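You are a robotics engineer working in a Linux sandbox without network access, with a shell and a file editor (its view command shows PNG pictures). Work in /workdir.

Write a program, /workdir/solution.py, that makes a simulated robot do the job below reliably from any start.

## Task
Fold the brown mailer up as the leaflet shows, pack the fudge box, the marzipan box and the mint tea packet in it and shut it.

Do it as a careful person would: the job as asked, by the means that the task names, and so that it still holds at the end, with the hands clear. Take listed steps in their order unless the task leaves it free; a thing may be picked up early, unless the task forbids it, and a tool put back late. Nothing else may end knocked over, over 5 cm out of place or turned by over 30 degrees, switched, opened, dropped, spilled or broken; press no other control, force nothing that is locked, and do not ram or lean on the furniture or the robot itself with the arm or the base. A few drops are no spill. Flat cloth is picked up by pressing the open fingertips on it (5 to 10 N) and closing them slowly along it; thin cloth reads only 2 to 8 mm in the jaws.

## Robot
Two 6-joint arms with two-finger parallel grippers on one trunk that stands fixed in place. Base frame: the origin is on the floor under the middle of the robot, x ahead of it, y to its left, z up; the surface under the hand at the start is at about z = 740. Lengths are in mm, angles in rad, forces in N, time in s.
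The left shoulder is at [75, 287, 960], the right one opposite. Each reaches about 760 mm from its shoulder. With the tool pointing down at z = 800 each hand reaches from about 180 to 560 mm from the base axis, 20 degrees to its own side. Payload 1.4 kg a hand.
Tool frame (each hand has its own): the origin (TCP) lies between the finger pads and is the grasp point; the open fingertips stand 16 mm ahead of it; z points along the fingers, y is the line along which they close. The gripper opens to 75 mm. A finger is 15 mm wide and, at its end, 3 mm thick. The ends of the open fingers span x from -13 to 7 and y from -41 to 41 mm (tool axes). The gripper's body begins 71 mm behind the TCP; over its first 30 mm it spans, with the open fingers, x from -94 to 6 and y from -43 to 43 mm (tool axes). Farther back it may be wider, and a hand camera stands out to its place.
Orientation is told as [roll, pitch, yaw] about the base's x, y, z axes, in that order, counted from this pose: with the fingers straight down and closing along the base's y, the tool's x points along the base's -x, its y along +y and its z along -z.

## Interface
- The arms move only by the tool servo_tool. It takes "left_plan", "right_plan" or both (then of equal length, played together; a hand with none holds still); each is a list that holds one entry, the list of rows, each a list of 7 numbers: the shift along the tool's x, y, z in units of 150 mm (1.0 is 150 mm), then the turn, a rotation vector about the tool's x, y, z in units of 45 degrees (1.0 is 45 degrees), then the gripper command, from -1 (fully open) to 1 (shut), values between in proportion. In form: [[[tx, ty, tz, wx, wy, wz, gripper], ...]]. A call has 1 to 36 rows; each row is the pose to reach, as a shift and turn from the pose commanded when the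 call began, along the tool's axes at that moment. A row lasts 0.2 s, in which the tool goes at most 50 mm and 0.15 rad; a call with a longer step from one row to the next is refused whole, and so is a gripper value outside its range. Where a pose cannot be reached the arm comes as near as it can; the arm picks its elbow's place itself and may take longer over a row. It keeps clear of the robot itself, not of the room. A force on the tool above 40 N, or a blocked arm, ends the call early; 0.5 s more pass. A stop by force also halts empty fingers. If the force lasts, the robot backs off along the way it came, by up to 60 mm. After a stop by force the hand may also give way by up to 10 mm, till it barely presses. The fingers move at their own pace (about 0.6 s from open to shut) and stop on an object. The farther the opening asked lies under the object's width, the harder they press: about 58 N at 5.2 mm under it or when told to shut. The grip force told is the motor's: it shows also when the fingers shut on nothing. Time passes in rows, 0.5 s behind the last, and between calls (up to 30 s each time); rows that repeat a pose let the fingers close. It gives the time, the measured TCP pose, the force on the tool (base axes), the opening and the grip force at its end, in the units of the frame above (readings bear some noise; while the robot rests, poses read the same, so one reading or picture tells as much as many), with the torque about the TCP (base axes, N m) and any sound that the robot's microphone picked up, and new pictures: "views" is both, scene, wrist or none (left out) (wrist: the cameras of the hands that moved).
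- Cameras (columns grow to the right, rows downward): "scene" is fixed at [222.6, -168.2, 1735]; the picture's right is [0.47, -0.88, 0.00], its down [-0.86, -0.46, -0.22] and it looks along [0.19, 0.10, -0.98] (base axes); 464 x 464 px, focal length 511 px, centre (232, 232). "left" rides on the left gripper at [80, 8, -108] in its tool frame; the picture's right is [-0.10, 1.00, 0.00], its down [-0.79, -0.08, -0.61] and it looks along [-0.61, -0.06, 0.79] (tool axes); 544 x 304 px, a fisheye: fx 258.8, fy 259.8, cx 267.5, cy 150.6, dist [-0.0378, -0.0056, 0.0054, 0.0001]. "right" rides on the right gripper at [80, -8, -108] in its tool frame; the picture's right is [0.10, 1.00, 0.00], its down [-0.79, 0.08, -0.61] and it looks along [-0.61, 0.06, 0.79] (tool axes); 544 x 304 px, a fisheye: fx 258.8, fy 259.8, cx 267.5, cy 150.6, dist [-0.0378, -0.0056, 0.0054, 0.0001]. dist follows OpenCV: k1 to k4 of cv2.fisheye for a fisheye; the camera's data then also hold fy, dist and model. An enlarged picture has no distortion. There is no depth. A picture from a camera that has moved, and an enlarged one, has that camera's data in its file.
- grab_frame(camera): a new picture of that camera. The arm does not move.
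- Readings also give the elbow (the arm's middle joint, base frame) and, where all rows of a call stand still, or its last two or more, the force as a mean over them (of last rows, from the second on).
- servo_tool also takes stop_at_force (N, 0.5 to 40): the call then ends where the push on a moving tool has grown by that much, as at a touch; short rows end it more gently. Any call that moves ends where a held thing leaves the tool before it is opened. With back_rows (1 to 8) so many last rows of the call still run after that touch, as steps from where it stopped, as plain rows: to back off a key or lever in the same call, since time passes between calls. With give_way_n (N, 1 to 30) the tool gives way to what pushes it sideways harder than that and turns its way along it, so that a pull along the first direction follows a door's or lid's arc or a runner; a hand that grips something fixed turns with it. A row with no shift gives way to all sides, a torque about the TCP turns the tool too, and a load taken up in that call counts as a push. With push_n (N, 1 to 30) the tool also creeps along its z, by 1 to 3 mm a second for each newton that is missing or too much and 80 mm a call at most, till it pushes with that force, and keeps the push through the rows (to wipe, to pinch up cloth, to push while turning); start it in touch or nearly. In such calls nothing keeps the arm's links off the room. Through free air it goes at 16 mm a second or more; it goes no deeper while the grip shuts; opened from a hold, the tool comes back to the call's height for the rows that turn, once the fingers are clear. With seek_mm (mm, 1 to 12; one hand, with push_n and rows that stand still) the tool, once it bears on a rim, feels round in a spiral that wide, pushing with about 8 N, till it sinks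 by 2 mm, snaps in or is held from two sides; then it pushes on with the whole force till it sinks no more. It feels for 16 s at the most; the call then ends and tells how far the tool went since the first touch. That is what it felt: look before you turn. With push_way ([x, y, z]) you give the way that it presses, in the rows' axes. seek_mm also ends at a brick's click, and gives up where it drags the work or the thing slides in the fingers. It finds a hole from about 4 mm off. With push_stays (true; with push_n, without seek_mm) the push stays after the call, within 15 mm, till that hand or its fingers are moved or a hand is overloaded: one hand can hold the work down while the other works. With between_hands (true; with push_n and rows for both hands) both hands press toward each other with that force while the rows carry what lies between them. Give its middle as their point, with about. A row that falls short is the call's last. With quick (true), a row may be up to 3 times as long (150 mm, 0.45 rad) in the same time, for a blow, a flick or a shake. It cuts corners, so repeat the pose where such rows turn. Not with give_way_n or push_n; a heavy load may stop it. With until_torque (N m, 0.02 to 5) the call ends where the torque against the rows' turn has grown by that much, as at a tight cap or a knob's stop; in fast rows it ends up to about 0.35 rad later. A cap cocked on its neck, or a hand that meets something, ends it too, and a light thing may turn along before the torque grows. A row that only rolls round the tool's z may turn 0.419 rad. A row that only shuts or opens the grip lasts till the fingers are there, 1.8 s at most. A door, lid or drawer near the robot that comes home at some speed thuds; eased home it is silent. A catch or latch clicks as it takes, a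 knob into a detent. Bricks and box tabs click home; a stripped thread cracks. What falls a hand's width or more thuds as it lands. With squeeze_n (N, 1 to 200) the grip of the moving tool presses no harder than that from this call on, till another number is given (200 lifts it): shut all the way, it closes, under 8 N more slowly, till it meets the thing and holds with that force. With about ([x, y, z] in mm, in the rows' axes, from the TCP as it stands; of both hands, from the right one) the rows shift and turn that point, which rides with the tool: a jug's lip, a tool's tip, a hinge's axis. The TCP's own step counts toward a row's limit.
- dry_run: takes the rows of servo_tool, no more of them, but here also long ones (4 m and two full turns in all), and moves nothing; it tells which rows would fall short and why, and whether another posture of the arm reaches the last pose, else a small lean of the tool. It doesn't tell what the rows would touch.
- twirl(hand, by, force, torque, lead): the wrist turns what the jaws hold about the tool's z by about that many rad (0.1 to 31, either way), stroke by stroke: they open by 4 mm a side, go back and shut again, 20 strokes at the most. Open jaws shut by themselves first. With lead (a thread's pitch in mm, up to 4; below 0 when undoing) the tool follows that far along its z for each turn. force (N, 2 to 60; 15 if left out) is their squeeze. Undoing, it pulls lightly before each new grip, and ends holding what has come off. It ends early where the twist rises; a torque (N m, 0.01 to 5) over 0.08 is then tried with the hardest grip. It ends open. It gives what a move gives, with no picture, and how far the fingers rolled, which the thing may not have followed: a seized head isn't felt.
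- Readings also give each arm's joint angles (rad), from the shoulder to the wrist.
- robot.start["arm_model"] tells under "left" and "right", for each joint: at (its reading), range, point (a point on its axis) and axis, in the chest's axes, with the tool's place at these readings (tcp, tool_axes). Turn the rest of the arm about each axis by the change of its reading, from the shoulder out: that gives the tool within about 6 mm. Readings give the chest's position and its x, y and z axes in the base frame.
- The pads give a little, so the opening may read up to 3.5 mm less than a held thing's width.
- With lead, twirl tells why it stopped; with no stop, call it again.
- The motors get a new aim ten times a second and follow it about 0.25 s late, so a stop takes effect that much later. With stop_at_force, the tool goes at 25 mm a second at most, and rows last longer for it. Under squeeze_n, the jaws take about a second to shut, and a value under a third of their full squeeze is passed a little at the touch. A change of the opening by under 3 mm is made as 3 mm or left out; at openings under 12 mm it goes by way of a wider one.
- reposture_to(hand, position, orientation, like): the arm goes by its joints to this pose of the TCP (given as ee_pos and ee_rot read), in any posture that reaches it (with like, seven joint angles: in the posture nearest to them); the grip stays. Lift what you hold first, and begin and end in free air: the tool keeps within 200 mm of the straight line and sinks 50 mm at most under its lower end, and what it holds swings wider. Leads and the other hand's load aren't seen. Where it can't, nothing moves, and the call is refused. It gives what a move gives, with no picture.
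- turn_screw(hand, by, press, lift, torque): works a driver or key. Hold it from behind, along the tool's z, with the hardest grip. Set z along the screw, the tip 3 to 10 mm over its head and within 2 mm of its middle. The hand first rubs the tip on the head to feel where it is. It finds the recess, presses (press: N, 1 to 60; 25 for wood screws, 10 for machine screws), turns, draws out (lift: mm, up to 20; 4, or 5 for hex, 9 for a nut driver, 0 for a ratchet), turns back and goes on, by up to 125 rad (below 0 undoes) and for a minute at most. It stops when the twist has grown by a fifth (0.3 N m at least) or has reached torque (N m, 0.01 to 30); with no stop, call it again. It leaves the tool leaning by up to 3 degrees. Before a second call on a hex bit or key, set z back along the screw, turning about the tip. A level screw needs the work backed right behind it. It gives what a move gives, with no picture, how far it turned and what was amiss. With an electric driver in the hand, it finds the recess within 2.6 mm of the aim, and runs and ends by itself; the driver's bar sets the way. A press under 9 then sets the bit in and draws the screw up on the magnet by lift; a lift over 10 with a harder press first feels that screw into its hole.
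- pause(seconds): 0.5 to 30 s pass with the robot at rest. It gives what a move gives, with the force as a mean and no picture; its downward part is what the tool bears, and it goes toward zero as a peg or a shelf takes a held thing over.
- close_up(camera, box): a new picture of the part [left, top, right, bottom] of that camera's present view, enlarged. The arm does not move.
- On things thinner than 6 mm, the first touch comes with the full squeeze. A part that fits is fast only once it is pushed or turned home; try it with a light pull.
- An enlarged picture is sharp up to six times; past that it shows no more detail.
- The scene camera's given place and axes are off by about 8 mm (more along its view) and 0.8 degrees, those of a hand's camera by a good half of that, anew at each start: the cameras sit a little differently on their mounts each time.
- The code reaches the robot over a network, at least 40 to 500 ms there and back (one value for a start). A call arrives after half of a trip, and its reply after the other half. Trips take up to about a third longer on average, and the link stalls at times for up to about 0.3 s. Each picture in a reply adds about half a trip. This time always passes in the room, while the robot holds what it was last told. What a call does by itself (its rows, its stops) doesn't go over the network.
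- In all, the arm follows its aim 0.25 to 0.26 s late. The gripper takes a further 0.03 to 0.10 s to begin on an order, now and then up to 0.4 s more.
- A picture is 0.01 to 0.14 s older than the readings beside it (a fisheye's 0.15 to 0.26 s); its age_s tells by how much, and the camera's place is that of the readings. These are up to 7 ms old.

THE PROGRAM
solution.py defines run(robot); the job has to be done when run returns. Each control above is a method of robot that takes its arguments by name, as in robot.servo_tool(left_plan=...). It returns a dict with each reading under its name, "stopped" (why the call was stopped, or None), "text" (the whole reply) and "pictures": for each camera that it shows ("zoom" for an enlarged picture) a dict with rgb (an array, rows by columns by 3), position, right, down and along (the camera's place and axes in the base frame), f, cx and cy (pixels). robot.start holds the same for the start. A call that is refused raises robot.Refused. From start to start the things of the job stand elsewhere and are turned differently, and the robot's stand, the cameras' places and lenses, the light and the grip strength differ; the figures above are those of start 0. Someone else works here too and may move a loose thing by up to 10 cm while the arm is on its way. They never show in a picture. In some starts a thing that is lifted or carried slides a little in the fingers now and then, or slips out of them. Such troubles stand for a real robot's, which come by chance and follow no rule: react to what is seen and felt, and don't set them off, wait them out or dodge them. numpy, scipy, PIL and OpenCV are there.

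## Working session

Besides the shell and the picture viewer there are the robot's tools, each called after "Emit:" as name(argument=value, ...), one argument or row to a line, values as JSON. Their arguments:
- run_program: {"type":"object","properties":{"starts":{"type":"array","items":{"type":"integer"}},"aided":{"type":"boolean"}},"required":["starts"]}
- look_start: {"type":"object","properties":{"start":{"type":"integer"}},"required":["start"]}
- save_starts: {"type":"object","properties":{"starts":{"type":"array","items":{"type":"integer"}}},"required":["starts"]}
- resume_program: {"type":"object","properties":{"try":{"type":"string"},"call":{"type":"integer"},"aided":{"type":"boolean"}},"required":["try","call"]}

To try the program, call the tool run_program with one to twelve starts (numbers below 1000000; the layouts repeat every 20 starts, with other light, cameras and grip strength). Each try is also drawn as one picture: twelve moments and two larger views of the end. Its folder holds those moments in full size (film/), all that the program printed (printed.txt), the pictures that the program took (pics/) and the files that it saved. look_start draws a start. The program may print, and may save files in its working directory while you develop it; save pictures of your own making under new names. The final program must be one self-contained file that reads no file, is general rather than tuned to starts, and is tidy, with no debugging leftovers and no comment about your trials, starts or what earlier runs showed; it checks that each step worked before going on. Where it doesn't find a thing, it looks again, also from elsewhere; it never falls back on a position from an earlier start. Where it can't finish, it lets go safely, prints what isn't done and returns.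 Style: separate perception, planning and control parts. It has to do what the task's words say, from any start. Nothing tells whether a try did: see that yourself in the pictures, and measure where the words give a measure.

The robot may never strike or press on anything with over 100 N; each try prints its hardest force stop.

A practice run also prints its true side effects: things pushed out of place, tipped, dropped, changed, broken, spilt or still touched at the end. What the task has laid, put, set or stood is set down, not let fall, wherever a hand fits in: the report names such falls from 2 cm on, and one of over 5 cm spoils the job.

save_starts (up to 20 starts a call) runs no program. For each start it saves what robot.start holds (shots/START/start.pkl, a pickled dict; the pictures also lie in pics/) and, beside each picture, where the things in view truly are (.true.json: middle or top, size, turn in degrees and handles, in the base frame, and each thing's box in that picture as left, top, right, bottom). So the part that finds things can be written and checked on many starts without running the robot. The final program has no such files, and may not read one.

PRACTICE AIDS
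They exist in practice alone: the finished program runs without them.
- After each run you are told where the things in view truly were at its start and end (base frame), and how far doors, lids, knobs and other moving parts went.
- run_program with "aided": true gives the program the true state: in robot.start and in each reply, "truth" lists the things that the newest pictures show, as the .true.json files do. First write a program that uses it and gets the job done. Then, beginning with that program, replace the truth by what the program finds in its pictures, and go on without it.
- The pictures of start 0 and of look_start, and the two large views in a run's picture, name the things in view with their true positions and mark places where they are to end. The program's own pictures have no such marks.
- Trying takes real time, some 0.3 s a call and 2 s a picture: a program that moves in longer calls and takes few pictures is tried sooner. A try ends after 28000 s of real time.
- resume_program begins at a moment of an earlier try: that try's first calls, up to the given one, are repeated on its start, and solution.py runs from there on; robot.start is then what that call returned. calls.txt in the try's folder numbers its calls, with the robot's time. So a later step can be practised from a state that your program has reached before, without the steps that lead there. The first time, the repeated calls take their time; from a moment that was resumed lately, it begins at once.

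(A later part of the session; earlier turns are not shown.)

Emit:
resume_program(
  try="089_start5",
  call=127,
  aided=true,
)

```text
start 5: the program ran to its end; ended at 446 s after 37 calls; force stops 0; side effects: none; picture: runs/090_start5/film.png
truly, at the start (base frame, mm): brown mailer middle [386.0, 24.0, 741.0], turned -97.0 degrees; fudge box middle [598.0, 234.0, 749.0], turned -13.0 degrees; brown mailer inside top [390.0, 23.0, 743.0], turned -97.0 degrees; marzipan box middle [415.0, -254.0, 749.0], turned -15.0 degrees; mint tea packet middle [544.0, -218.0, 749.0], turned 103.0 degrees; waste strainer middle [361.0, 481.0, 765.0], turned -90.0 degrees; waste bowl middle [361.0, 571.0, 780.0], turned -90.0 degrees; brown mailer right inner wall middle [362.0, -169.0, 741.0], turned to 0.0 degrees (shut 90.0, open 0.0); brown mailer right front ear middle [283.0, -80.0, 741.0], turned to -0.0 degrees (shut 90.0, open 0.0); brown mailer right wall top middle [366.0, -135.0, 741.0], turned to 0.0 degrees (shut 90.0, open 0.0); brown mailer right outer wall middle [370.0, -100.0, 741.0], turned to -0.0 degrees (shut 90.0, open 0.0); thumb screw middle [451.0, 481.0, 779.0], turned -90.0 degrees; brown mailer right back ear middle [460.0, -103.0, 741.0], turned to 0.0 degrees (shut 90.0, open 0.0); waste gasket middle [451.0, 571.0, 765.0], turned -90.0 degrees; brown mailer front wall middle [297.0, 35.0, 741.0], turned to 0.0 degrees (shut 90.0, open 0.0); long slat middle [461.0, -353.0, 770.0], turned -180.0 degrees
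truly, at the end (base frame, mm): brown mailer middle [383.0, 23.0, 741.0], turned -87.0 degrees; fudge box middle [598.0, 234.0, 749.0], turned -13.0 degrees; brown mailer inside top [387.0, 23.0, 743.0], turned -87.0 degrees; marzipan box middle [415.0, -254.0, 749.0], turned -15.0 degrees; mint tea packet middle [544.0, -218.0, 749.0], turned 103.0 degrees; brown mailer right lid wing middle [450.0, -79.0, 863.0], turned to 0.1 degrees (shut 90.0, open 0.0); brown mailer left lid wing middle [439.0, 131.0, 863.0], turned to -1.3 degrees (shut 90.0, open 0.0); brown mailer right wall top middle [388.0, -67.0, 805.0], turned to 87.8 degrees (shut 90.0, open 0.0); brown mailer left wall top middle [378.0, 113.0, 805.0], turned to 80.0 degrees (shut 90.0, open 0.0); brown mailer right outer wall middle [388.0, -71.0, 773.0], turned to 89.6 degrees (shut 90.0, open 0.0); brown mailer left outer wall middle [378.0, 116.0, 773.0], turned to 89.6 degrees (shut 90.0, open 0.0); brown mailer right inner wall middle [388.0, -64.0, 774.0], turned to 91.5 degrees (shut 90.0, open 0.0); brown mailer left inner wall middle [378.0, 109.0, 775.0], turned to 99.3 degrees (shut 90.0, open 0.0); brown mailer tuck flap middle [446.0, 26.0, 947.0], turned to -0.0 degrees (shut 90.0, open 0.0); brown mailer lid middle [444.0, 26.0, 862.0], turned to -0.2 degrees (shut 90.0, open 0.0); long slat middle [461.0, -353.0, 770.0], turned -180.0 degrees
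truly, parts that move: brown mailer right inner wall turns from 90 (shut) to 0 (open) degrees: 0 at the start, 0 to 107.5 on the way, 91.5 at the end; brown mailer right front ear turns from 90 (shut) to 0 (open) degrees: -0 at the start, -0.9 to 157 on the way, 89.5 at the end; brown mailer right wall top turns from 90 (shut) to 0 (open) degrees: 0 at the start, 0 to 88.4 on the way, 87.8 at the end; brown mailer right outer wall turns from 90 (shut) to 0 (open) degrees: -0 at the start, -0 to 90.5 on the way, 89.6 at the end; brown mailer right back ear turns from 90 (shut) to 0 (open) degrees: 0 at the start, 0 to 92.9 on the way, 89.5 at the end; brown mailer front wall turns from 90 (shut) to 0 (open) degrees: 0 at the start, 0 to 89 on the way, 89 at the end; brown mailer left front ear turns from 90 (shut) to 0 (open) degrees: -0.9 at the start, -0.9 to 157.5 on the way, 89.5 at the end; brown mailer left inner wall turns from 90 (shut) to 0 (open) degrees: -0 at the start, -0 to 107.2 on the way, 99.3 at the end
```

```bash
cd /workdir; ./lg "" 130
```

```text
--- 090_start5
resume 0.5 089_start5/sta stage 7
== 7 fold the right front ear
== 8 roll the right wall
128 L[81 93 92] F[-10 4 -2] w30 M[372 25]0
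 glance sh0.93/69 [-1 -1 0] d[0 -3]0.3
129 L[68 91 44] F[-10 3 0] w30
130 L[68 91 44] F[-9 4 1] w2
131 L[51 91 46] F[7 -3 -2] w2 Lbe=90 M[365 28]-1 back=43
132 L[23 94 29] F[-6 3 24] w2 M[368 27]0 back=82
133 L[17 95 23] F[-2 -2 17] w2 back=92 lid=-2
134 L[14 95 20] F[-2 1 22] w2
135 L[14 95 20] F[-1 1 22] w2
136 R[30 -247 19] F[0 -1 3] w0
137 L[16 101 22] F[-5 0 23] w2 Lout=8 M[369 28]0 t7 back=87
138 R[28 -213 17] F[4 -1 -4] w0 M[369 27]0 t7
139 L[17 93 24] F[-4 4 24] w2 Lout=1 M[369 26]0 Rin=4 Rout=8 Rtop=4
140 R[3 -87 78] F[0 -4 5] w60 M[368 27]-1 Rbe=93 Rin=12 Rout=90 Rtop=28
141 R[18 -85 22] F[-13 -4 18] w25 Lbe=87 M[374 24]3 Rbe=90 Rfe=90 Rin=74 Rtop=88
142 R[22 -90 22] F[-8 -8 8] w9 Lwing=-1 M[376 25]4 Rin=108 Rtop=73
143 R[22 -91 22] F[-8 -4 9] w9
144 R[22 -92 18] F[-9 -2 27] w10 Rin=97 Rtop=83 {'heard': 'click, click'}
145 R[23 -92 19] F[-13 -8 18] w9
146 R[-40 -90 76] F[0 0 -4] w30 M[377 24]4 Rin=95 front=88
147 L[-30 90 97] F[3 -2 -2] w30
148 L[-40 212 173] F[-6 0 -2] w75 R[-39 -211 173] F[-7 0 -1] w74
S@148 n2 sh0.92 Rout=91~1.6 d[-4 -2]-0.8
== 9 roll the left wall
149 R[18 -89 90] F[0 0 3] w40
 glance sh0.93/73 [-1 1 0] d[-3 -4]-0.8
150 R[24 -86 18] F[-2 0 7] w40 M[381 27]4 Rin=94 Rtop=86
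151 R[26 -86 19] F[-4 -2 7] w9 M[383 29]3 lid=0
152 L[29 248 21] F[-1 0 3] w0 M[382 29]3
153 R[21 -93 13] F[-3 0 24] w9 M[383 28]3 t9
154 L[27 213 18] F[4 2 -3] w0
155 R[22 -86 15] F[-5 -2 24] w9 Lin=5 Lout=10 Ltop=5 M[383 29]3 t1
156 L[2 85 79] F[-1 3 3] w60 Lbe=90 Lin=12 Lout=90 Ltop=37 M[382 29]4
157 L[16 87 21] F[-14 5 22] w26 Lin=64 Ltop=96 M[387 27]2 Rtop=88
158 L[19 93 22] F[-8 5 14] w9 Lfe=90 Lin=107 Ltop=73 M[388 26]1
159 L[20 94 22] F[-9 1 11] w9
160 L[21 93 16] F[-9 5 15] w9 Lin=101 Ltop=80 {'heard': 'click, click'}
161 L[22 93 17] F[-5 3 6] w9
162 L[-43 91 77] F[1 -1 -3] w30 M[385 28]3 back=89
163 R[-38 -88 73] F[3 3 -3] w30 M[383 23]3 Rin=92
164 L[-39 211 173] F[-4 0 -1] w74 R[-39 -211 172] F[-6 0 -1] w75
S@164 n2 sh0.90 Lout=94~1.5 d[-3 -3]-0.2 Rin:97/92 Rtop:79/88 Lout:94/90
FIXED ['Rtop']
END stage 9 cpu 2 calls 37 {'Rin': 92, 'Rfe': 90, 'Rtop': 88, 'Rout': 90, 'Rbe': 90, 'front': 89, 'Lin': 99, 'Lfe': 90, 'Ltop': 80
```

```bash
cd /workdir && cat mk.sh && wc -l src/*.py dev/*.py && cat src/a_geometry.py src/b_mailer.py src/c_arm.py
```

```text
cat src/*.py dev/exp.py dev/e1.py > solution.py
   93 src/a_geometry.py
   72 src/b_mailer.py
   93 src/c_arm.py
  294 src/d_vision.py
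  232 src/e_sight.py
  293 src/f_plan.py
  100 src/g_control.py
  166 src/h_job.py
  414 src/i_steps.py
    2 dev/e1.py
  103 dev/exp.py
   32 dev/lib.py
   13 dev/mkdata.py
   23 dev/vlib.py
 1930 total
"""Fold the brown mailer, pack three things in it and shut it.

Lengths are in mm, forces in N and angles in degrees unless a name says otherwise.
A pose is a 4 x 4 matrix.
"""
import re

import cv2
import numpy as np
from scipy import ndimage
from scipy.spatial.transform import Rotation

# ---------------------------------------------------------------- geometry

X, Y, UP = np.eye(3)
TABLE_Z = 740.0
FINGERS_DOWN = np.diag([-1.0, 1.0, -1.0])
SIDE = {"left": 1, "right": -1}
OTHER = {"left": "right", "right": "left"}


def vec(*values):
    return np.array(values, float)


def unit(v):
    return np.asarray(v, float) / np.linalg.norm(v)


def sin(deg):
    return np.sin(np.radians(deg))


def cos(deg):
    return np.cos(np.radians(deg))


def wrap(deg, period=360.0):
    return (deg + period / 2) % period - period / 2


def rotation(rotvec):
    return cv2.Rodrigues(np.asarray(rotvec, float))[0]


def rotvec_of(matrix):
    return Rotation.from_matrix(matrix[:3, :3]).as_rotvec()


def pose(matrix=np.eye(3), position=(0, 0, 0)):
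    out = np.eye(4)
    out[:3, :3] = matrix
    out[:3, 3] = position
    return out


def shift(*offset):
    return pose(position=np.ravel(offset))


def turn(axis, deg, through=(0, 0, 0)):
    """The motion that turns about a line."""
    matrix = rotation(unit(axis) * np.radians(deg))
    return pose(matrix, through - matrix @ through)


def inverse(t):
    return pose(t[:3, :3].T, -t[:3, :3].T @ t[:3, 3])


def apply(t, points):
    return np.asarray(points, float) @ t[:3, :3].T + t[:3, 3]


def blend(a, b, part):
    matrix = a[:3, :3] @ rotation(part * rotvec_of(a[:3, :3].T @ b[:3, :3]))
    return pose(matrix, a[:3, 3] + part * (b[:3, 3] - a[:3, 3]))


def on_table(x, y, yaw):
    return shift(x, y, TABLE_Z) @ turn(UP, yaw)


def yaw_of(t):
    return np.degrees(np.arctan2(t[1, 0] - t[0, 1], t[0, 0] + t[1, 1]))


def tool_pose(point, along, closing, tool_point=(0, 0, 16)):
    """The tool pose that puts tool_point at point, with the fingers pointing along a direction."""
    z = unit(along)
    y = unit(closing - z * np.dot(closing, z))
    matrix = np.column_stack([np.cross(y, z), y, z])
    return pose(matrix, point - matrix @ tool_point)


# ---------------------------------------------------------------- the mailer's build
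# Mailer axes: u towards the lid, v to the left, z up from the table. Panels are given as they lie flat.

CARD = 3.0
BASE_U, BASE_V = 59.0, 93.2
EAR_V, WING_V = 89.8, 82.4
WALL_TOP_V, INNER_V, SIDE_EDGE_V = 156.2, 163.1, 223.0
FRONT_EDGE_U, LID_U, FLAP_U, FLAP_EDGE_U = -121.0, 122.0, 235.0, 290.5


class Panel:
    """A flat piece of the blank, hinged to its parent along a crease. The base tips about its back edge."""

    def __init__(self, parent, crease, outward, outline):
        self.parent = parent
        self.crease = vec(*crease, CARD / 2)
        self.outward = vec(*outward, 0)
        self.axis = np.cross(self.outward, UP)
        self.outline = np.array(outline, float)
        if cv2.contourArea(self.outline.astype(np.float32), True) < 0:
            self.outline = self.outline[::-1]


def both_halves(half):
    return half + [(u, -v) for u, v in reversed(half)]


def build_panels():
    notch = [(FRONT_EDGE_U + 10.5 * sin(a), 10.5 * cos(a)) for a in (0, 36, 72)]
    panels = {
        "base": Panel(None, (BASE_U, 0), (-1, 0), both_halves([(-BASE_U, BASE_V), (BASE_U, BASE_V)])),
        "front": Panel("base", (-BASE_U, 0), (-1, 0), both_halves([(-BASE_U, EAR_V), (FRONT_EDGE_U, EAR_V)] + notch)),
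        "back": Panel("base", (BASE_U, 0), (1, 0), both_halves([(BASE_U, EAR_V), (LID_U, EAR_V)])),
        "lid": Panel("back", (LID_U, 0), (1, 0), both_halves([(LID_U, WING_V), (FLAP_U, WING_V)])),
        "flap": Panel("lid", (FLAP_U, 0), (1, 0), both_halves([(FLAP_U, 76.5), (268, 76), (277, 74.5), (284, 70),
                                                               (288.5, 63), (FLAP_EDGE_U, 55)])),
    }
    ear = [(61.5, EAR_V), (61.5, 140), (65.5, 143.8), (102.5, 143.8), (117, 120), (119.5, EAR_V)]
    wing = [(124.5, WING_V), (126.5, 91), (131.5, 100), (140, 111), (151, 121), (174, 134.8), (210.5, 134.8),
            (228.5, WING_V)]
    outer = [(-59.7, BASE_V), (-59.7, WALL_TOP_V), (59.7, WALL_TOP_V), (59.7, BASE_V)]
    top = [(-56, WALL_TOP_V), (-56, INNER_V), (56, INNER_V), (56, WALL_TOP_V)]
    edge = [(20, SIDE_EDGE_V), (22, SIDE_EDGE_V + 2.3), (40, SIDE_EDGE_V + 2.3), (42, SIDE_EDGE_V), (52.5, SIDE_EDGE_V),
            (55.7, INNER_V)]
    inner = [(-u, v) for u, v in reversed(edge)] + edge
    for side, s in SIDE.items():
        for name, parent, crease_u, crease_v, outline in (
                ("front ear", "front", -90, EAR_V, [(-u, v) for u, v in ear]),
                ("back ear", "back", 90, EAR_V, ear),
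                ("wing", "lid", 180, WING_V, wing),
                ("outer", "base", 0, BASE_V, outer),
                ("top", f"{side} outer", 0, WALL_TOP_V, top),
                ("inner", f"{side} top", 0, INNER_V, inner)):
            panels[f"{side} {name}"] = Panel(parent, (crease_u, s * crease_v), (0, s), [(u, s * v) for u, v in outline])
    return panels


PANELS = build_panels()
NAMES = list(PANELS)
ITEMS = {"fudge box": vec(82, 42, 18), "marzipan box": vec(78, 36, 18), "mint tea packet": vec(74, 44, 18)}


def folded(name, angles):
    """The motion that takes a panel from flat to its place at these crease angles, in the mailer's axes."""
    t = np.eye(4)
    while name:
        panel = PANELS[name]
        t = turn(panel.axis, angles.get(name, 0.0), panel.crease) @ t
        name = panel.parent
    return t


# ---------------------------------------------------------------- the robot's build

JOINTS = [0, 1, 3, 4, 5, 6]
STIFFNESS = vec(320, 320, 320, 15, 15, 10)
TRUNK_FRONT, TRUNK_TOP = 146.0, 868.0
REACH_MARGIN = 0.015
TIP = vec(0, 0, 16)
HAND_BALLS = np.array([(x, s * y, z, radius) for s in (1, -1) for x, y, z, radius in
                       ((-10, 42, -15, 32), (-40, 20, -85, 66), (100, 28, -108, 12), (100, 28, -142, 12))], float)


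class Arm:
    """Kinematics of one arm."""

    def __init__(self, start, hand):
        model = start["arm_model"][hand]
        chest = vec(*start["chest position"])
        self.at = np.array(model["at"], float)[JOINTS]
        self.range = np.array(model["range"], float)[JOINTS]
        self.points = np.array(model["point"], float)[JOINTS] + chest
        self.axes = np.array([unit(model["axis"][j]) for j in JOINTS])
        self.tool = pose(Rotation.from_matrix(np.array(model["tool_axes"], float).T).as_matrix(), model["tcp"] + chest)
        self.home = vec(0, 0, 1, 1, 1, 0) * np.pi / 2
        self.home_tool, points, axes = self.forward(self.home)
        self.signs = np.sign([axes[0, 2], axes[4, 0], axes[5, 2]])
        self.shoulder = points[0]
        wrist = vec(points[5, 0], points[5, 1], points[4, 2])
        self.wrist_in_tool = apply(inverse(self.home_tool), wrist)
        links = np.diff(np.vstack([points[:4], wrist]), axis=0)
        self.links = links[:, 0] + 1j * links[:, 2]

    def forward(self, q):
        """The tool's pose, and each joint's point and axis."""
        t, points, axes = np.eye(4), [], []
        for point, axis, angle in zip(self.points, self.axes, q - self.at):
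            points.append(apply(t, point))
            axes.append(t[:3, :3] @ axis)
            t = t @ turn(axis, np.degrees(angle), point)
        return t @ self.tool, np.array(points), np.array(axes)

    def solve(self, t):
        """The joint angles for a pose, and their least distance (rad) to a limit: below 0 out of reach."""
        wrist = apply(t, self.wrist_in_tool) - self.shoulder
        azimuth = np.arctan2(wrist[1], wrist[0])
        m = rotation(-azimuth * UP) @ t[:3, :3] @ self.home_tool[:3, :3].T
        pitch = np.arctan2(m[0, 2], m[2, 2])
        swing, roll = -np.arcsin(np.clip(m[1, 2], -1, 1)), np.arctan2(m[1, 0], m[1, 1])
        base, upper, fore, last = self.links
        goal = np.hypot(wrist[0], wrist[1]) + 1j * wrist[2] - base - last * np.exp(-1j * pitch)
        bend = (abs(goal) ** 2 - abs(upper) ** 2 - abs(fore) ** 2) / (2 * abs(upper * fore))
        elbow = np.arccos(np.clip(bend, -1, 1)) + np.angle(fore / upper)
        lift = np.angle((upper + fore * np.exp(-1j * elbow)) / goal)
        q = self.home + vec(self.signs[0] * azimuth, lift, elbow, pitch - lift - elbow,
                            self.signs[1] * swing, self.signs[2] * roll)
        return q, min((q - self.range[:, 0]).min(), (self.range[:, 1] - q).min(), 3 * (0.97 - bend))

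    def room(self, t):
        """How far (rad) a pose stays from the joints' limits and from the trunk; below 0 it is out of reach."""
        q, margin = self.solve(t)
        points = np.vstack([apply(t, HAND_BALLS[:, :3]), self.forward(q)[1][3:5]])
        radii = np.r_[HAND_BALLS[:, 3], 59, 49]
        gaps = np.hypot(np.maximum(points[:, 0] - TRUNK_FRONT, 0), np.maximum(points[:, 2] - TRUNK_TOP, 0)) - radii
        return min(margin, gaps.min() / 200)

    def eased(self, t):
        """The pose, leant about the fingertips as little as the reach demands."""
        if self.room(t) > REACH_MARGIN:
            return t
        tip = apply(t, TIP)
        for deg in range(3, 40, 3):
            best = max((turn(vec(cos(way), sin(way), 0), deg, tip) @ t for way in range(0, 360, 45)), key=self.room)
            if self.room(best) > REACH_MARGIN:
                return best
        return t

    def loaded(self, t, force, at, moment):
        """The pose to command so that the soft joints, held at t, exert a force and a moment (N m)."""
        q, _ = self.solve(t)
        here, points, axes = self.forward(q)
        torque = np.cross(axes, at - points) @ force / 1000 + axes @ moment
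        return self.forward(q + torque / STIFFNESS)[0] @ inverse(here) @ t


def hand_corners(width):
    """Corners of the fingers, the gripper's body and its camera, in the tool's axes."""
    finger = [(-6, 0, 16), (6, 0, 16), (-6, 3, 16), (6, 3, 16), (-30, 10, -17), (6, 10, -17),
              (-55, 19, -38), (-95, 24, -57), (6, 24, -60)]
    fingers = [(x, s * (width / 2 + y), z) for x, y, z in finger for s in (1, -1)]
    body = [(x, y, z) for x in (-100, 6) for y in (-45, 45) for z in (-71, -110)]
    camera = [(x, y, z) for x in (70, 100) for y in (-28, 28) for z in (-108, -142)]
    return np.array(fingers + body + camera, float)
```

```bash
cd /workdir && cat src/d_vision.py src/e_sight.py
```

```text
# ---------------------------------------------------------------- perception: pictures

CARD_TINT = vec(0.24, 0.37)
GRIPPER_IN_PICTURE = np.s_[280:300, 200:340]
COARSE = 4


def ramp(values, zero, one):
    return np.clip((values - zero) / (one - zero), 0, 1)


def tints(rgb):
    """Log ratios red to green and green to blue, and the log brightness."""
    logs = np.log(cv2.GaussianBlur(rgb.astype(np.float32), (0, 0), 0.7) + 4)
    return logs[..., 0] - logs[..., 1], logs[..., 1] - logs[..., 2], logs.max(2)


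def colour_cast(rgb):
    """How far the card in a picture is off its usual tint; None if little card shows."""
    red, yellow, light = tints(rgb)
    card = (red > 0.13) & (red < 0.42) & (yellow > 0.27) & (yellow < 0.65) & (light > np.log(90))
    return vec(np.median(red[card]), np.median(yellow[card])) - CARD_TINT if card.mean() > 0.03 else None


class View:
    """A hand's picture, its camera, and how much each pixel looks like card, like a hand or like an item."""

    def __init__(self, picture, cast):
        axes = np.column_stack([picture["right"], picture["down"], picture["along"]])
        self.pose = pose(Rotation.from_matrix(axes).as_matrix(), picture["position"])
        self.focal, self.centre = vec(picture["f"], picture["fy"]), vec(picture["cx"], picture["cy"])
        self.angles = np.linspace(0, 1.45, 300)
        self.radii = self.angles * np.polyval([*picture["dist"][::-1], 1], self.angles ** 2)
        self.rgb = picture["rgb"]
        red, yellow, self.light = tints(self.rgb)
        self.red, self.yellow = red, yellow = red - float(cast[0]), yellow - float(cast[1])
        brown, off_brown = 0.53 * red + 0.85 * yellow, 0.85 * red - 0.53 * yellow
        over_hand = self.light - float(np.median(self.light[GRIPPER_IN_PICTURE]))
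        self.card = ramp(brown - 0.14 * ramp(over_hand, 0.7, 0.2), 0.27, 0.38) * ramp(abs(off_brown + 0.01), 0.17, 0.08)
        self.items = {"fudge box": ramp(yellow, 0.7, 0.9) * ramp(off_brown, -0.12, -0.22) * ramp(red, -0.1, 0),
                      "marzipan box": ramp(red, 0.35, 0.55) * ramp(off_brown, 0.17, 0.3),
                      "mint tea packet": ramp(0.7 * yellow - 0.7 * red, 0.42, 0.58) * ramp(red, -0.15, -0.27)}
        coloured = np.maximum.reduce(list(self.items.values()))
        self.dark = ramp(over_hand + 0.35 * ramp(off_brown, -0.08, -0.16), 0.85, 0.65) * (1 - np.maximum(self.card, coloured))
        self.cover = np.maximum(self.dark, coloured)
        self.size = vec(*self.light.shape[::-1])
        self.evidence = cv2.resize(self.card - np.clip(1 - self.card - self.cover, 0, 1), None, fx=1 / COARSE,
                                   fy=1 / COARSE, interpolation=cv2.INTER_AREA)

    def pixels(self, points):
        """Where points, given in the camera's axes, show."""
        aside = np.hypot(points[:, 0], points[:, 1]) + 1e-9
        radius = np.interp(np.arctan2(aside, points[:, 2]), self.angles, self.radii)
        return self.centre + self.focal * points[:, :2] * (radius / aside)[:, None]

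    def rays(self, pixels):
        """The directions, in the camera's axes, in which pixels look."""
        flat = (pixels - self.centre) / self.focal
        radius = np.hypot(flat[:, 0], flat[:, 1]) + 1e-9
        angle = np.interp(radius, self.radii, self.angles)
        return np.column_stack([flat * (np.sin(angle) / radius)[:, None], np.cos(angle)])

    def shows(self, pixels):
        in_circle = np.hypot(*((pixels - self.centre) / self.focal).T) < 1.02
        return in_circle & (pixels > 2).all(1) & (pixels < self.size - 3).all(1)

    def profiles(self, layer, pixels, normals, steps):
        """A layer's values along each normal, averaged a little across it."""
        along = pixels[:, None] + normals[:, None] * steps[:, None]
        sideways = (normals[:, ::-1] * (1.5, -1.5))[:, None]
        return np.mean([cv2.remap(layer, (along + k * sideways).astype(np.float32), None, cv2.INTER_LINEAR,
                                  borderMode=cv2.BORDER_REPLICATE) for k in (-1, 0, 1)], axis=0)

    def card_within(self, polygons):
        """How much more card than ground shows within polygons, given in the camera's axes."""
        mask = np.zeros(self.evidence.shape, np.uint8)
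        corners = ((self.pixels(np.vstack(polygons)) + 0.5) / COARSE - 0.5) * 16
        for polygon in np.split(corners.astype(np.int32), np.cumsum([len(p) for p in polygons])[:-1]):
            cv2.fillPoly(mask, [polygon], 1, shift=4)
        return float((mask * self.evidence).sum())


# ---------------------------------------------------------------- perception: fitting outlines to pictures

def twist(x, about=(0, 0, 0)):
    """The motion of a shift x[:3] and a turn x[3:] about a point."""
    matrix = rotation(np.radians(x[3:6]))
    return pose(matrix, x[:3] + about - matrix @ about)


def rigid_slopes(points, outward, frame):
    """How far points go outward for each unit of a twist in a frame's own axes."""
    matrix = frame[:3, :3]
    return np.hstack([outward @ matrix, np.radians(np.cross(points - frame[:3, 3], outward) @ matrix)])


class Outline:
    """Points of a model's outline in a camera's axes, and how they go outward with each parameter."""

    def __init__(self, points, outward, slopes, lengths, before_itself=None):
        self.points, self.outward, self.slopes, self.lengths = points, outward, slopes, lengths
        self.before_itself = np.zeros(len(points), bool) if before_itself is None else before_itself


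class Looks:
    """What tells a thing in a view: its own pixels, those that may hide it, and the layers that change at its edge."""

    def __init__(self, view, own, cover, layers):
        self.view, self.own, self.cover, self.layers = view, own, cover, layers

    def edges(self, pixels, normals, before_itself, spreads):
        """The likeliest offset of the edge along each normal, its clearness (0 to 1), and whether it is covered."""
        reach = int(min(45, 3 * spreads.max() + 3))
        steps = np.arange(-reach - 7.0, reach + 8)
        own, cover, light = (self.view.profiles(layer, pixels, normals, steps)
                             for layer in (self.own, self.cover, self.view.light))

        def mean(values, first, last):
            return sum(values[:, 7 + k:8 + k + 2 * reach] for k in range(first, last + 1)) / (last + 1 - first)

        ground = np.clip(1 - own - cover, 0, 1)
        to_ground = (0.5 * (mean(ground, 1, 1) - mean(ground, -1, -1) + mean(ground, 1, 3) - mean(ground, -3, -1))
                     * ramp(mean(own, -7, -2), 0.15, 0.6))
        to_itself = (np.tanh(abs(mean(light, 1, 2) - mean(light, -2, -1)) / 0.25)
                     * ramp(mean(own, -7, -1), 0.3, 0.7) * ramp(mean(own, 2, 6), 0.5, 0.9))
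        strength = np.where(before_itself[:, None], to_itself, to_ground)
        offsets = steps[7:-7]
        peaks = (strength >= np.roll(strength, 1, 1)) & (strength >= np.roll(strength, -1, 1))
        best = (peaks * strength / (1 + (offsets / (1.5 * spreads[:, None])) ** 2)).argmax(1)
        found = offsets[best] + ~before_itself * self.halfway(pixels + normals * offsets[best][:, None], normals)
        covered = np.maximum(mean(cover, -6, -3), mean(cover, 2, 5))[:, reach] > 0.5
        return found, ramp(strength[np.arange(len(best)), best], 0.15, 0.6), covered

    def halfway(self, pixels, normals):
        """How far along each normal the colour is half way from the inner to the outer one."""
        colours = np.dstack([self.view.profiles(layer, pixels, normals, np.arange(-5.0, 6)) for layer in self.layers])
        inner = colours[:, :3].mean(1)
        change = colours[:, -3:].mean(1) - inner
        part = np.einsum("nkc,nc->nk", colours[:, 2:-2] - inner[:, None], change)
        return np.clip(3.5 - np.clip(part / ((change ** 2).sum(1)[:, None] + 1e-4), 0, 1).sum(1), -1.5, 1.5)

    def match(self, outline, prior):
        """Pairs an outline with edges. For each point: offset, spread, clearness, worth, whether seen, and slopes."""
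        pixels = self.view.pixels(outline.points)
        normals = (self.view.pixels(outline.points + 0.1 * outline.outward) - pixels) * 10
        scale = np.linalg.norm(normals, axis=1)
        slopes = outline.slopes * scale[:, None]
        spreads = np.hypot(np.sqrt(((slopes @ prior) * slopes).sum(1)), 1 + 0.3 * scale)
        offsets, clear, covered = self.edges(pixels, normals / scale[:, None], outline.before_itself, spreads)
        worth = np.minimum(1, scale * outline.lengths / 10) * np.where(outline.before_itself, 0.4, 1)
        return offsets, spreads, clear, worth, ~covered, slopes


class Fit:
    """The parameters that lay a model's outlines on the edges in pictures, near a Gaussian prior about zero."""

    def __init__(self, all_looks, model, prior, rounds=8):
        firmness = np.linalg.inv(prior)
        self.x, self.covariance, self.share, self.support, self.against = np.zeros(len(prior)), prior, 0.0, 0.0, 0.0
        for index in range(rounds):
            self.outlines = model(self.x)
            matches = [looks.match(outline, prior * 0.27 ** index)
                       for looks, outline in zip(all_looks, self.outlines) if len(outline.points)]
            if not matches:
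                return
            offsets, spreads, clear, worth, seen, slopes = (np.concatenate(values) for values in zip(*matches))
            step = np.zeros(len(prior))
            for _ in range(3):
                weights = worth * clear / (1 + ((offsets - slopes @ step) / spreads) ** 2) ** 2 / (1.5 * spreads) ** 2
                normal = slopes.T * weights @ slopes + firmness
                step = np.linalg.solve(normal, slopes.T * weights @ offsets - firmness @ self.x)
            self.x = self.x + step
        self.covariance = np.linalg.inv(normal)
        self.worth, self.agrees = worth * seen, (clear > 0.3) & (abs(offsets - slopes @ step) < 1.5 * spreads)
        self.support, self.against = self.worth @ self.agrees, self.worth @ ~self.agrees
        self.share = self.support / (self.support + self.against + 1)


def polyline(corners, spacing):
    """Points along a line through corners, and its direction at each."""
    points, directions = [], []
    for a, b in zip(corners, corners[1:]):
        count = max(1, round(np.linalg.norm(b - a) / spacing))
        points += [a + (b - a) * (k + 0.5) / count for k in range(count)]
        directions += [unit(b - a)] * count
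    return np.array(points), np.array(directions)


def across(points, directions):
    """Unit vectors at right angles to lines and to the rays that see them, and how unshortened the lines show."""
    normals = np.cross(directions, points / np.linalg.norm(points, axis=1)[:, None])
    extent = np.linalg.norm(normals, axis=1) + 1e-9
    return normals / extent[:, None], extent


FINGER_OUTLINE = np.array([(6, 18.5, -36), (6, 14.8, -27), (6, 10.3, -17), (6, 6, -3), (6, 2.9, 16.3), (6, 0, 16.2),
                           (-5.5, 0, 16), (-21.8, 0, -4.5), (-34, 0, -25)])


def find_mount(view, tool, width):
    """Where the camera truly sits in the tool's axes, told by the outline of the open fingers; None if unclear."""
    nominal = inverse(view.pose) @ tool
    sides = [(s, *polyline((FINGER_OUTLINE + width / 2 * Y) * (1, s, 1), 1.5)) for s in (1, -1)]
    places = np.vstack([points for _, points, _ in sides])
    directions = np.vstack([s * along for s, _, along in sides])

    def model(x):
        frame = nominal @ twist(x)
        points = apply(frame, places)
        outward, extent = across(points, directions @ frame[:3, :3].T)
        return [Outline(points, -outward, rigid_slopes(points, -outward, frame), 4 * extent)]

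    fit = Fit([Looks(view, view.dark, 0 * view.dark, [view.light])], model, np.diag(vec(5, 5, 5, 0.4, 0.4, 0.4) ** 2), 9)
    return inverse(nominal @ twist(fit.x)) if fit.share > 0.92 else None


# ---------------------------------------------------------------- perception: how the mailer looks

def panel_rim():
    """Points along the panels' rims: panel, place, direction, and whether the rim is a crease there."""
    rim = []
    for index, (name, panel) in enumerate(PANELS.items()):
        hinges = [p for n, p in PANELS.items() if p.parent and name in (n, p.parent)]
        corners = [vec(*corner, CARD / 2) for corner in (*panel.outline, panel.outline[0])]
        for point, direction in zip(*polyline(corners, 5)):
            crease = any(abs((point - p.crease) @ p.outward) + abs(direction @ p.outward) < 0.1 for p in hinges)
            rim.append((index, *point, *direction, crease))
    rim = np.array(rim)
    return rim[:, 0].astype(int), rim[:, 1:4], rim[:, 4:7], rim[:, 7] > 0


def panel_faces():
    """The planes that bound each panel, outward normal first."""
    faces = []
    for panel in PANELS.values():
        hull = cv2.convexHull(panel.outline.astype(np.float32))[:, 0].astype(float)
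        normals = [unit((b[1] - a[1], a[0] - b[0], 0)) for a, b in zip(hull, np.roll(hull, -1, 0))]
        faces.append(np.array([(0, 0, 1, -CARD), (0, 0, -1, 0)] + [(*n, -n[:2] @ a) for n, a in zip(normals, hull)]))
    return faces


def lineage(name):
    return [name] + lineage(PANELS[name].parent) if name else []


RIM_PANEL, RIM_PLACE, RIM_DIRECTION, RIM_IS_CREASE = panel_rim()
FACES = panel_faces()
FIRST_FACE = np.cumsum([0] + [len(faces) for faces in FACES[:-1]])
MOVED_BY = np.array([[crease in lineage(name) for crease in NAMES] for name in NAMES])


class Shape:
    """The mailer at some crease angles, in the axes of a camera."""

    def __init__(self, place, angles):
        self.place, frames = place, {None: place}
        for (name, panel), angle in zip(PANELS.items(), angles):
            frames[name] = frames[panel.parent] @ turn(panel.axis, angle, panel.crease)
        self.frames = np.array([frames[name] for name in NAMES])
        self.rim = np.einsum("nij,nj->ni", self.frames[RIM_PANEL, :3, :3], RIM_PLACE) + self.frames[RIM_PANEL, :3, 3]

    def polygons(self):
        return [self.rim[RIM_PANEL == index][::2] for index in range(len(NAMES))]

    def depths(self, points):
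        """How far the ray towards each point goes to each panel; infinite where it misses."""
        faces = np.vstack([faces @ inverse(frame) for faces, frame in zip(FACES, self.frames)]).astype(np.float32)
        slope = faces[:, :3] @ (points.T / np.linalg.norm(points, axis=1)).astype(np.float32) + np.float32(1e-9)
        reach = -faces[:, 3:] / slope
        enter = np.maximum.reduceat(np.where(slope < 0, reach, 0), FIRST_FACE)
        leave = np.minimum.reduceat(np.where(slope > 0, reach, np.inf), FIRST_FACE)
        return np.where(enter < leave, enter, np.inf)

    def outline(self, view):
        """Where card ends in the picture; the parameters are the place's twist and the crease angles."""
        matrices, ranges = self.frames[RIM_PANEL, :3, :3], np.linalg.norm(self.rim, axis=1)
        along = np.einsum("nij,nj->ni", matrices, RIM_DIRECTION)
        outward, extent = across(self.rim, along)
        outward *= np.sign((outward * np.cross(along, matrices[:, :, 2])).sum(1))[:, None]
        half = np.where(RIM_IS_CREASE, 1, abs((outward * matrices[:, :, 2]).sum(1))) * CARD / 2
        shown = np.flatnonzero(view.shows(view.pixels(self.rim)) & (extent > 0.3) & (ranges > 30))
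        rim = self.rim + outward * half[:, None]
        beside = rim + outward * (1.0 + ranges / 200)[:, None]
        behind, before = np.split(self.depths(np.vstack([beside[shown], self.rim[shown]])) - np.tile(ranges[shown], 2), 2, 1)
        before[RIM_PANEL[shown], np.arange(len(shown))] = np.inf
        clear = (before.min(0) > -5) & (behind.min(0) > 9)
        rim, outward, panels, extent = (values[shown[clear]] for values in (rim, outward, RIM_PANEL, extent))
        pivots = np.array([apply(frame, panel.crease) for frame, panel in zip(self.frames, PANELS.values())])
        axes = np.array([frame[:3, :3] @ panel.axis for frame, panel in zip(self.frames, PANELS.values())])
        swings = np.einsum("nkj,kj->nk", np.cross(rim[:, None] - pivots, outward[:, None]), axes)
        slopes = np.hstack([rigid_slopes(rim, outward, self.place), np.radians(swings) * MOVED_BY[panels]])
        return Outline(rim, outward, slopes, 5 * extent, np.isfinite(behind.min(0)[clear]))


# ---------------------------------------------------------------- perception: the items

def block_outline(frame, size, view):
    """The outline of a block that stands on a frame's origin, in a camera's axes."""
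    eye = inverse(frame)[:3, 3] - UP * size[2] / 2
    places, directions = [np.zeros((0, 3))], [np.zeros((0, 3))]
    for a, b, c in ((0, 1, 2), (1, 2, 0), (2, 0, 1)):
        for sign_a, sign_b in ((1, 1), (1, -1), (-1, 1), (-1, -1)):
            if (eye[a] * sign_a > size[a] / 2) != (eye[b] * sign_b > size[b] / 2):
                ends = np.zeros((2, 3))
                ends[:, a], ends[:, b], ends[:, c] = sign_a, sign_b, (-1, 1)
                points, along = polyline((ends + UP) * size / 2, 3)
                places.append(points)
                directions.append(along)
    points = apply(frame, np.vstack(places))
    outward, extent = across(points, np.vstack(directions) @ frame[:3, :3].T)
    outward *= np.sign(((points - apply(frame, UP * size[2] / 2)) * outward).sum(1))[:, None]
    shown = view.shows(view.pixels(points))
    return Outline(points[shown], outward[shown], rigid_slopes(points, outward, frame)[shown], 6 * extent[shown])


def item_blobs(name, view, camera, floor):
    """Rough poses of the patches that have an item's colour and no more than about its size."""
    length, width, height = ITEMS[name]
    mask = cv2.morphologyEx((view.items[name] > 0.5).astype(np.uint8), cv2.MORPH_CLOSE, np.ones((5, 5), np.uint8))
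    for contour in cv2.findContours(mask, cv2.RETR_EXTERNAL, cv2.CHAIN_APPROX_NONE)[0]:
        rays = view.rays(contour[:, 0].astype(float)) @ camera[:3, :3].T
        if len(rays) < 30 or rays[:, 2].max() > -0.25:
            continue
        spots = (camera[:3, 3] + rays * (floor + 0.6 * height - camera[2, 3]) / rays[:, 2:])[:, :2].astype(np.float32)
        centre, sides, yaw = cv2.minAreaRect(spots)
        if 0.3 * length * width < cv2.contourArea(spots) and max(sides) < length + 35 and min(sides) < width + 35:
            for quarter in (0, 90):
                yield shift(*centre, floor) @ turn(UP, yaw + quarter)


def find_item(name, view, camera, floor=TABLE_Z):
    """The pose of an item in a view and how well it fits; None if it does not show clearly."""
    closed = cv2.morphologyEx(view.items[name], cv2.MORPH_CLOSE, np.ones((7, 7), np.uint8))
    looks = Looks(view, closed, view.dark * (1 - closed), [view.red, view.yellow])
    found = []
    for guess in item_blobs(name, view, camera, floor):
        place = inverse(camera) @ guess
        fit = Fit([looks], lambda x: [block_outline(place @ twist(x), ITEMS[name], view)],
                  np.diag(vec(8, 8, 1, 0.2, 0.2, 12) ** 2))
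        if fit.share > 0.6 and np.diag(fit.covariance)[[0, 1, 5]].max() < 6:
            found.append((fit.share, guess @ twist(fit.x * (1, 1, 0, 0, 0, 1))))
    return max(found, key=lambda pair: pair[0], default=None)


# ---------------------------------------------------------------- perception: what is believed

ARM_DOUBT = vec(1.5, 1.5, 1.5, 2.2, 2.2, 2.5, 0.4, 0.4, 0.7, 0.5, 5, 8, 5)
ARM_SAG = vec(0, 0, 0, 0, 0, 0, 0, 0, 0.8, 1.4, 0, 0, 0)
PICTURE_DOUBT = vec(0.8, 0.8, 0.5, 0.25, 0.25, 0.25)
ARM_STATE = {"left": np.s_[0:13], "right": np.s_[13:26]}
BOX_STATE, ANGLE_STATE = np.s_[26:32], np.s_[32:49]
STATES = 49
GOOD_SHARE, SURE_SHARE = 0.7, 0.85


class ArmError:
    """How a hand truly lies off its reading: joint offsets, joints that sag under its weight, and a shift."""

    def __init__(self, arm, hand):
        self.arm, self.values = arm, ARM_SAG
        self.middle = self.joint_slopes(pose(FINGERS_DOWN, (360, 80 * SIDE[hand], 800)))[:3]

    def joint_slopes(self, t):
        """The tool's twist about its TCP for each joint parameter."""
        _, points, axes = self.arm.forward(self.arm.solve(t)[0])
        levers = np.cross(axes, apply(t, (-20, 0, -110)) - points) @ -UP / 100
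        turns = np.hstack([np.eye(6), np.diag(levers)[:, 1:5]])
        return np.vstack([np.radians(np.cross(axes, t[:3, 3] - points)).T, axes.T]) @ turns

    def slopes(self, t):
        slopes = self.joint_slopes(t)
        slopes[:3] -= self.middle
        return np.hstack([slopes, np.eye(6, 3)])

    def true_pose(self, read):
        return twist(self.slopes(read) @ self.values, read[:3, 3]) @ read

    def read_pose(self, true):
        read = true
        for _ in range(2):
            read = read @ inverse(self.true_pose(read)) @ true
        return read


class Shot:
    """A hand's picture, with the pose that the hand read and its camera's place on it."""

    def __init__(self, hand, view, read, mount, error):
        self.hand, self.view, self.read, self.mount = hand, view, read, mount
        self.slopes = error.slopes(read)
        self.looks = Looks(view, view.card, view.cover, [view.red, view.yellow])

    def camera(self, errors, noise=0.0):
        return twist(self.slopes @ errors[ARM_STATE[self.hand]] + noise, self.read[:3, 3]) @ self.read @ self.mount


class Belief:
    """The arms' errors, the mailer's place and its crease angles, with their covariance."""

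    def __init__(self, errors, box, angles, covariance):
        self.errors, self.box, self.angles, self.covariance = errors, box, angles, covariance
        self.share = self.support = self.against = self.score = 0.0

    @staticmethod
    def at_start(box):
        doubts = np.r_[ARM_DOUBT, ARM_DOUBT, 1, 1, 0.3, 0.15, 0.15, 1, np.full(len(NAMES), 0.2)]
        return Belief(np.r_[ARM_SAG, ARM_SAG], box, dict.fromkeys(NAMES, 0.0), np.diag(doubts ** 2))

    def assuming(self, angles=(), doubt=8.0, box=None, slide=0.0):
        """The belief after a change: some creases at new angles, and the mailer moved, give or take a slide."""
        added = np.zeros(STATES)
        added[BOX_STATE] = vec(1, 1, 0, 0, 0, 0.4) * slide
        added[ANGLE_STATE] = [doubt * (name in angles and (name != "base" or angles[name] > 0)) for name in NAMES]
        return Belief(self.errors, self.box if box is None else box, {**self.angles, **dict(angles)},
                      self.covariance + np.diag(added ** 2))

    def rocked(self):
        """The belief that the mailer has rocked from its base onto its back wall, or the other way."""
        return self.assuming({"base": 0 if self.angles["base"] > 5 else self.angles["back"], "back": self.angles["back"]})

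    def doubt(self, crease):
        return np.sqrt(np.diag(self.covariance)[ANGLE_STATE][NAMES.index(crease)])

    def overlap(self, shots):
        """A function that tells, for a pose of the mailer, how well its silhouette covers the card in the pictures."""
        polygons = Shape(np.eye(4), [self.angles[name] for name in NAMES]).polygons()
        cameras = [(shot.view, inverse(shot.camera(self.errors))) for shot in shots]
        return lambda box: sum(view.card_within([apply(eye @ box, p) for p in polygons]) for view, eye in cameras)

    def searched(self, shots, step=48.0):
        """The belief with the mailer slid, in ever smaller steps, to where its silhouette fits best."""
        overlap = self.overlap(shots)
        best = overlap(self.box), self.box
        while step > 2:
            moves = [shift(s * step * way) for way in (X, Y) for s in (1, -1)] + [turn(UP, s * step / 3) for s in (1, -1)]
            tried = max(((overlap(best[1] @ move), best[1] @ move) for move in moves), key=lambda pair: pair[0])
            best, step = (tried, step) if tried[0] > best[0] else (best, step / 2)
        return self.assuming(box=best[1], slide=8)

    def fitted(self, shots):
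        """The belief refined by pictures; its share and score tell how well they agree with it."""
        angles = np.array([self.angles[name] for name in NAMES])
        noises = [np.s_[STATES + 6 * k:STATES + 6 * k + 6] for k in range(len(shots))]

        def outline(x, shot, noise):
            eye = inverse(shot.camera(self.errors + x[:BOX_STATE.start], x[noise]))
            found = Shape(eye @ self.box @ twist(x[BOX_STATE]), angles + x[ANGLE_STATE]).outline(shot.view)
            by_hand = -rigid_slopes(found.points, found.outward, eye @ shift(shot.read[:3, 3]))
            slopes = np.zeros((len(by_hand), len(x)))
            slopes[:, BOX_STATE.start:STATES], slopes[:, noise] = found.slopes, by_hand
            slopes[:, ARM_STATE[shot.hand]] = by_hand @ shot.slopes
            found.slopes = slopes
            return found

        prior = np.diag(np.r_[np.zeros(STATES), np.tile(PICTURE_DOUBT, len(shots)) ** 2])
        prior[:STATES, :STATES] = self.covariance
        fit = Fit([shot.looks for shot in shots], lambda x: [outline(x, *pair) for pair in zip(shots, noises)], prior)
        after = Belief(self.errors + fit.x[:BOX_STATE.start], self.box @ twist(fit.x[BOX_STATE]),
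                       dict(zip(NAMES, angles + fit.x[ANGLE_STATE])), fit.covariance[:STATES, :STATES])
        after.share, after.support, after.against, after.fit = fit.share, fit.support, fit.against, fit
        after.score = fit.support - fit.against + after.overlap(shots)(after.box) / 8
        return after


class Sight:
    """Keeps the belief up to date from the hands' pictures."""

    def __init__(self, errors):
        self.errors, self.belief, self.items = errors, None, {}
        self.casts, self.mounts = {hand: [] for hand in SIDE}, {hand: [] for hand in SIDE}

    def learn_camera(self, hand, picture, read, width):
        """Notes a camera's colour cast and its place on the hand."""
        cast = colour_cast(picture["rgb"])
        self.casts[hand] += [] if cast is None else [cast]
        mount = find_mount(self.view(hand, picture), read, width)
        self.mounts[hand] += [] if mount is None else [mount]

    def view(self, hand, picture):
        return View(picture, np.median(self.casts[hand] or [(0, 0)], axis=0))

    def shot(self, hand, picture, read):
        view = self.view(hand, picture)
        mounts = self.mounts[hand] or [inverse(read) @ view.pose]
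        mount = pose(Rotation.from_matrix([m[:3, :3] for m in mounts]).mean().as_matrix(), np.median(mounts, axis=0)[:3, 3])
        return Shot(hand, view, read, mount, self.errors[hand])

    def adopt(self, belief):
        self.belief = belief
        for hand, error in self.errors.items():
            error.values = belief.errors[ARM_STATE[hand]]

    def find_blank(self, shots):
        """Looks for the flat blank anywhere before the robot; tells whether it was found."""
        guesses = [Belief.at_start(on_table(360, 0, yaw)).searched(shots, 96) for yaw in (-40, 0, 40)]
        best = max((guess.assuming(slide=15).fitted(shots) for guess in guesses), key=lambda belief: belief.score)
        if best.share > GOOD_SHARE and best.support > 40:
            self.adopt(best)
        return self.belief is best

    def refine(self, shots, prior):
        """Adopts the fit of a belief to pictures if they agree with it, and returns the fit."""
        fitted = prior.fitted(shots)
        if fitted.share > GOOD_SHARE:
            self.adopt(fitted)
        return fitted

    def ranked(self, shots, priors):
        """The fits of rival beliefs, the best first; the mailer is sought farther off if none fits well."""
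        fits = [prior.fitted(shots) for prior in priors]
        if max(fit.share for fit in fits) < SURE_SHARE:
            priors = priors + [prior.rocked() for prior in priors if 10 < prior.angles["back"] < 70]
            fits += [prior.searched(shots).fitted(shots) for prior in priors]
        return sorted(fits, key=lambda fit: -fit.score)

    def spot_items(self, shots, names, floor=TABLE_Z):
        """Notes where the named items show in the pictures; tells whether all of them did."""
        complete = True
        for name in names:
            found = [find_item(name, shot.view, shot.camera(self.belief.errors), floor) for shot in shots]
            if any(found):
                self.items[name] = max(filter(None, found), key=lambda pair: pair[0])[1]
            complete &= any(found)
        return complete
```

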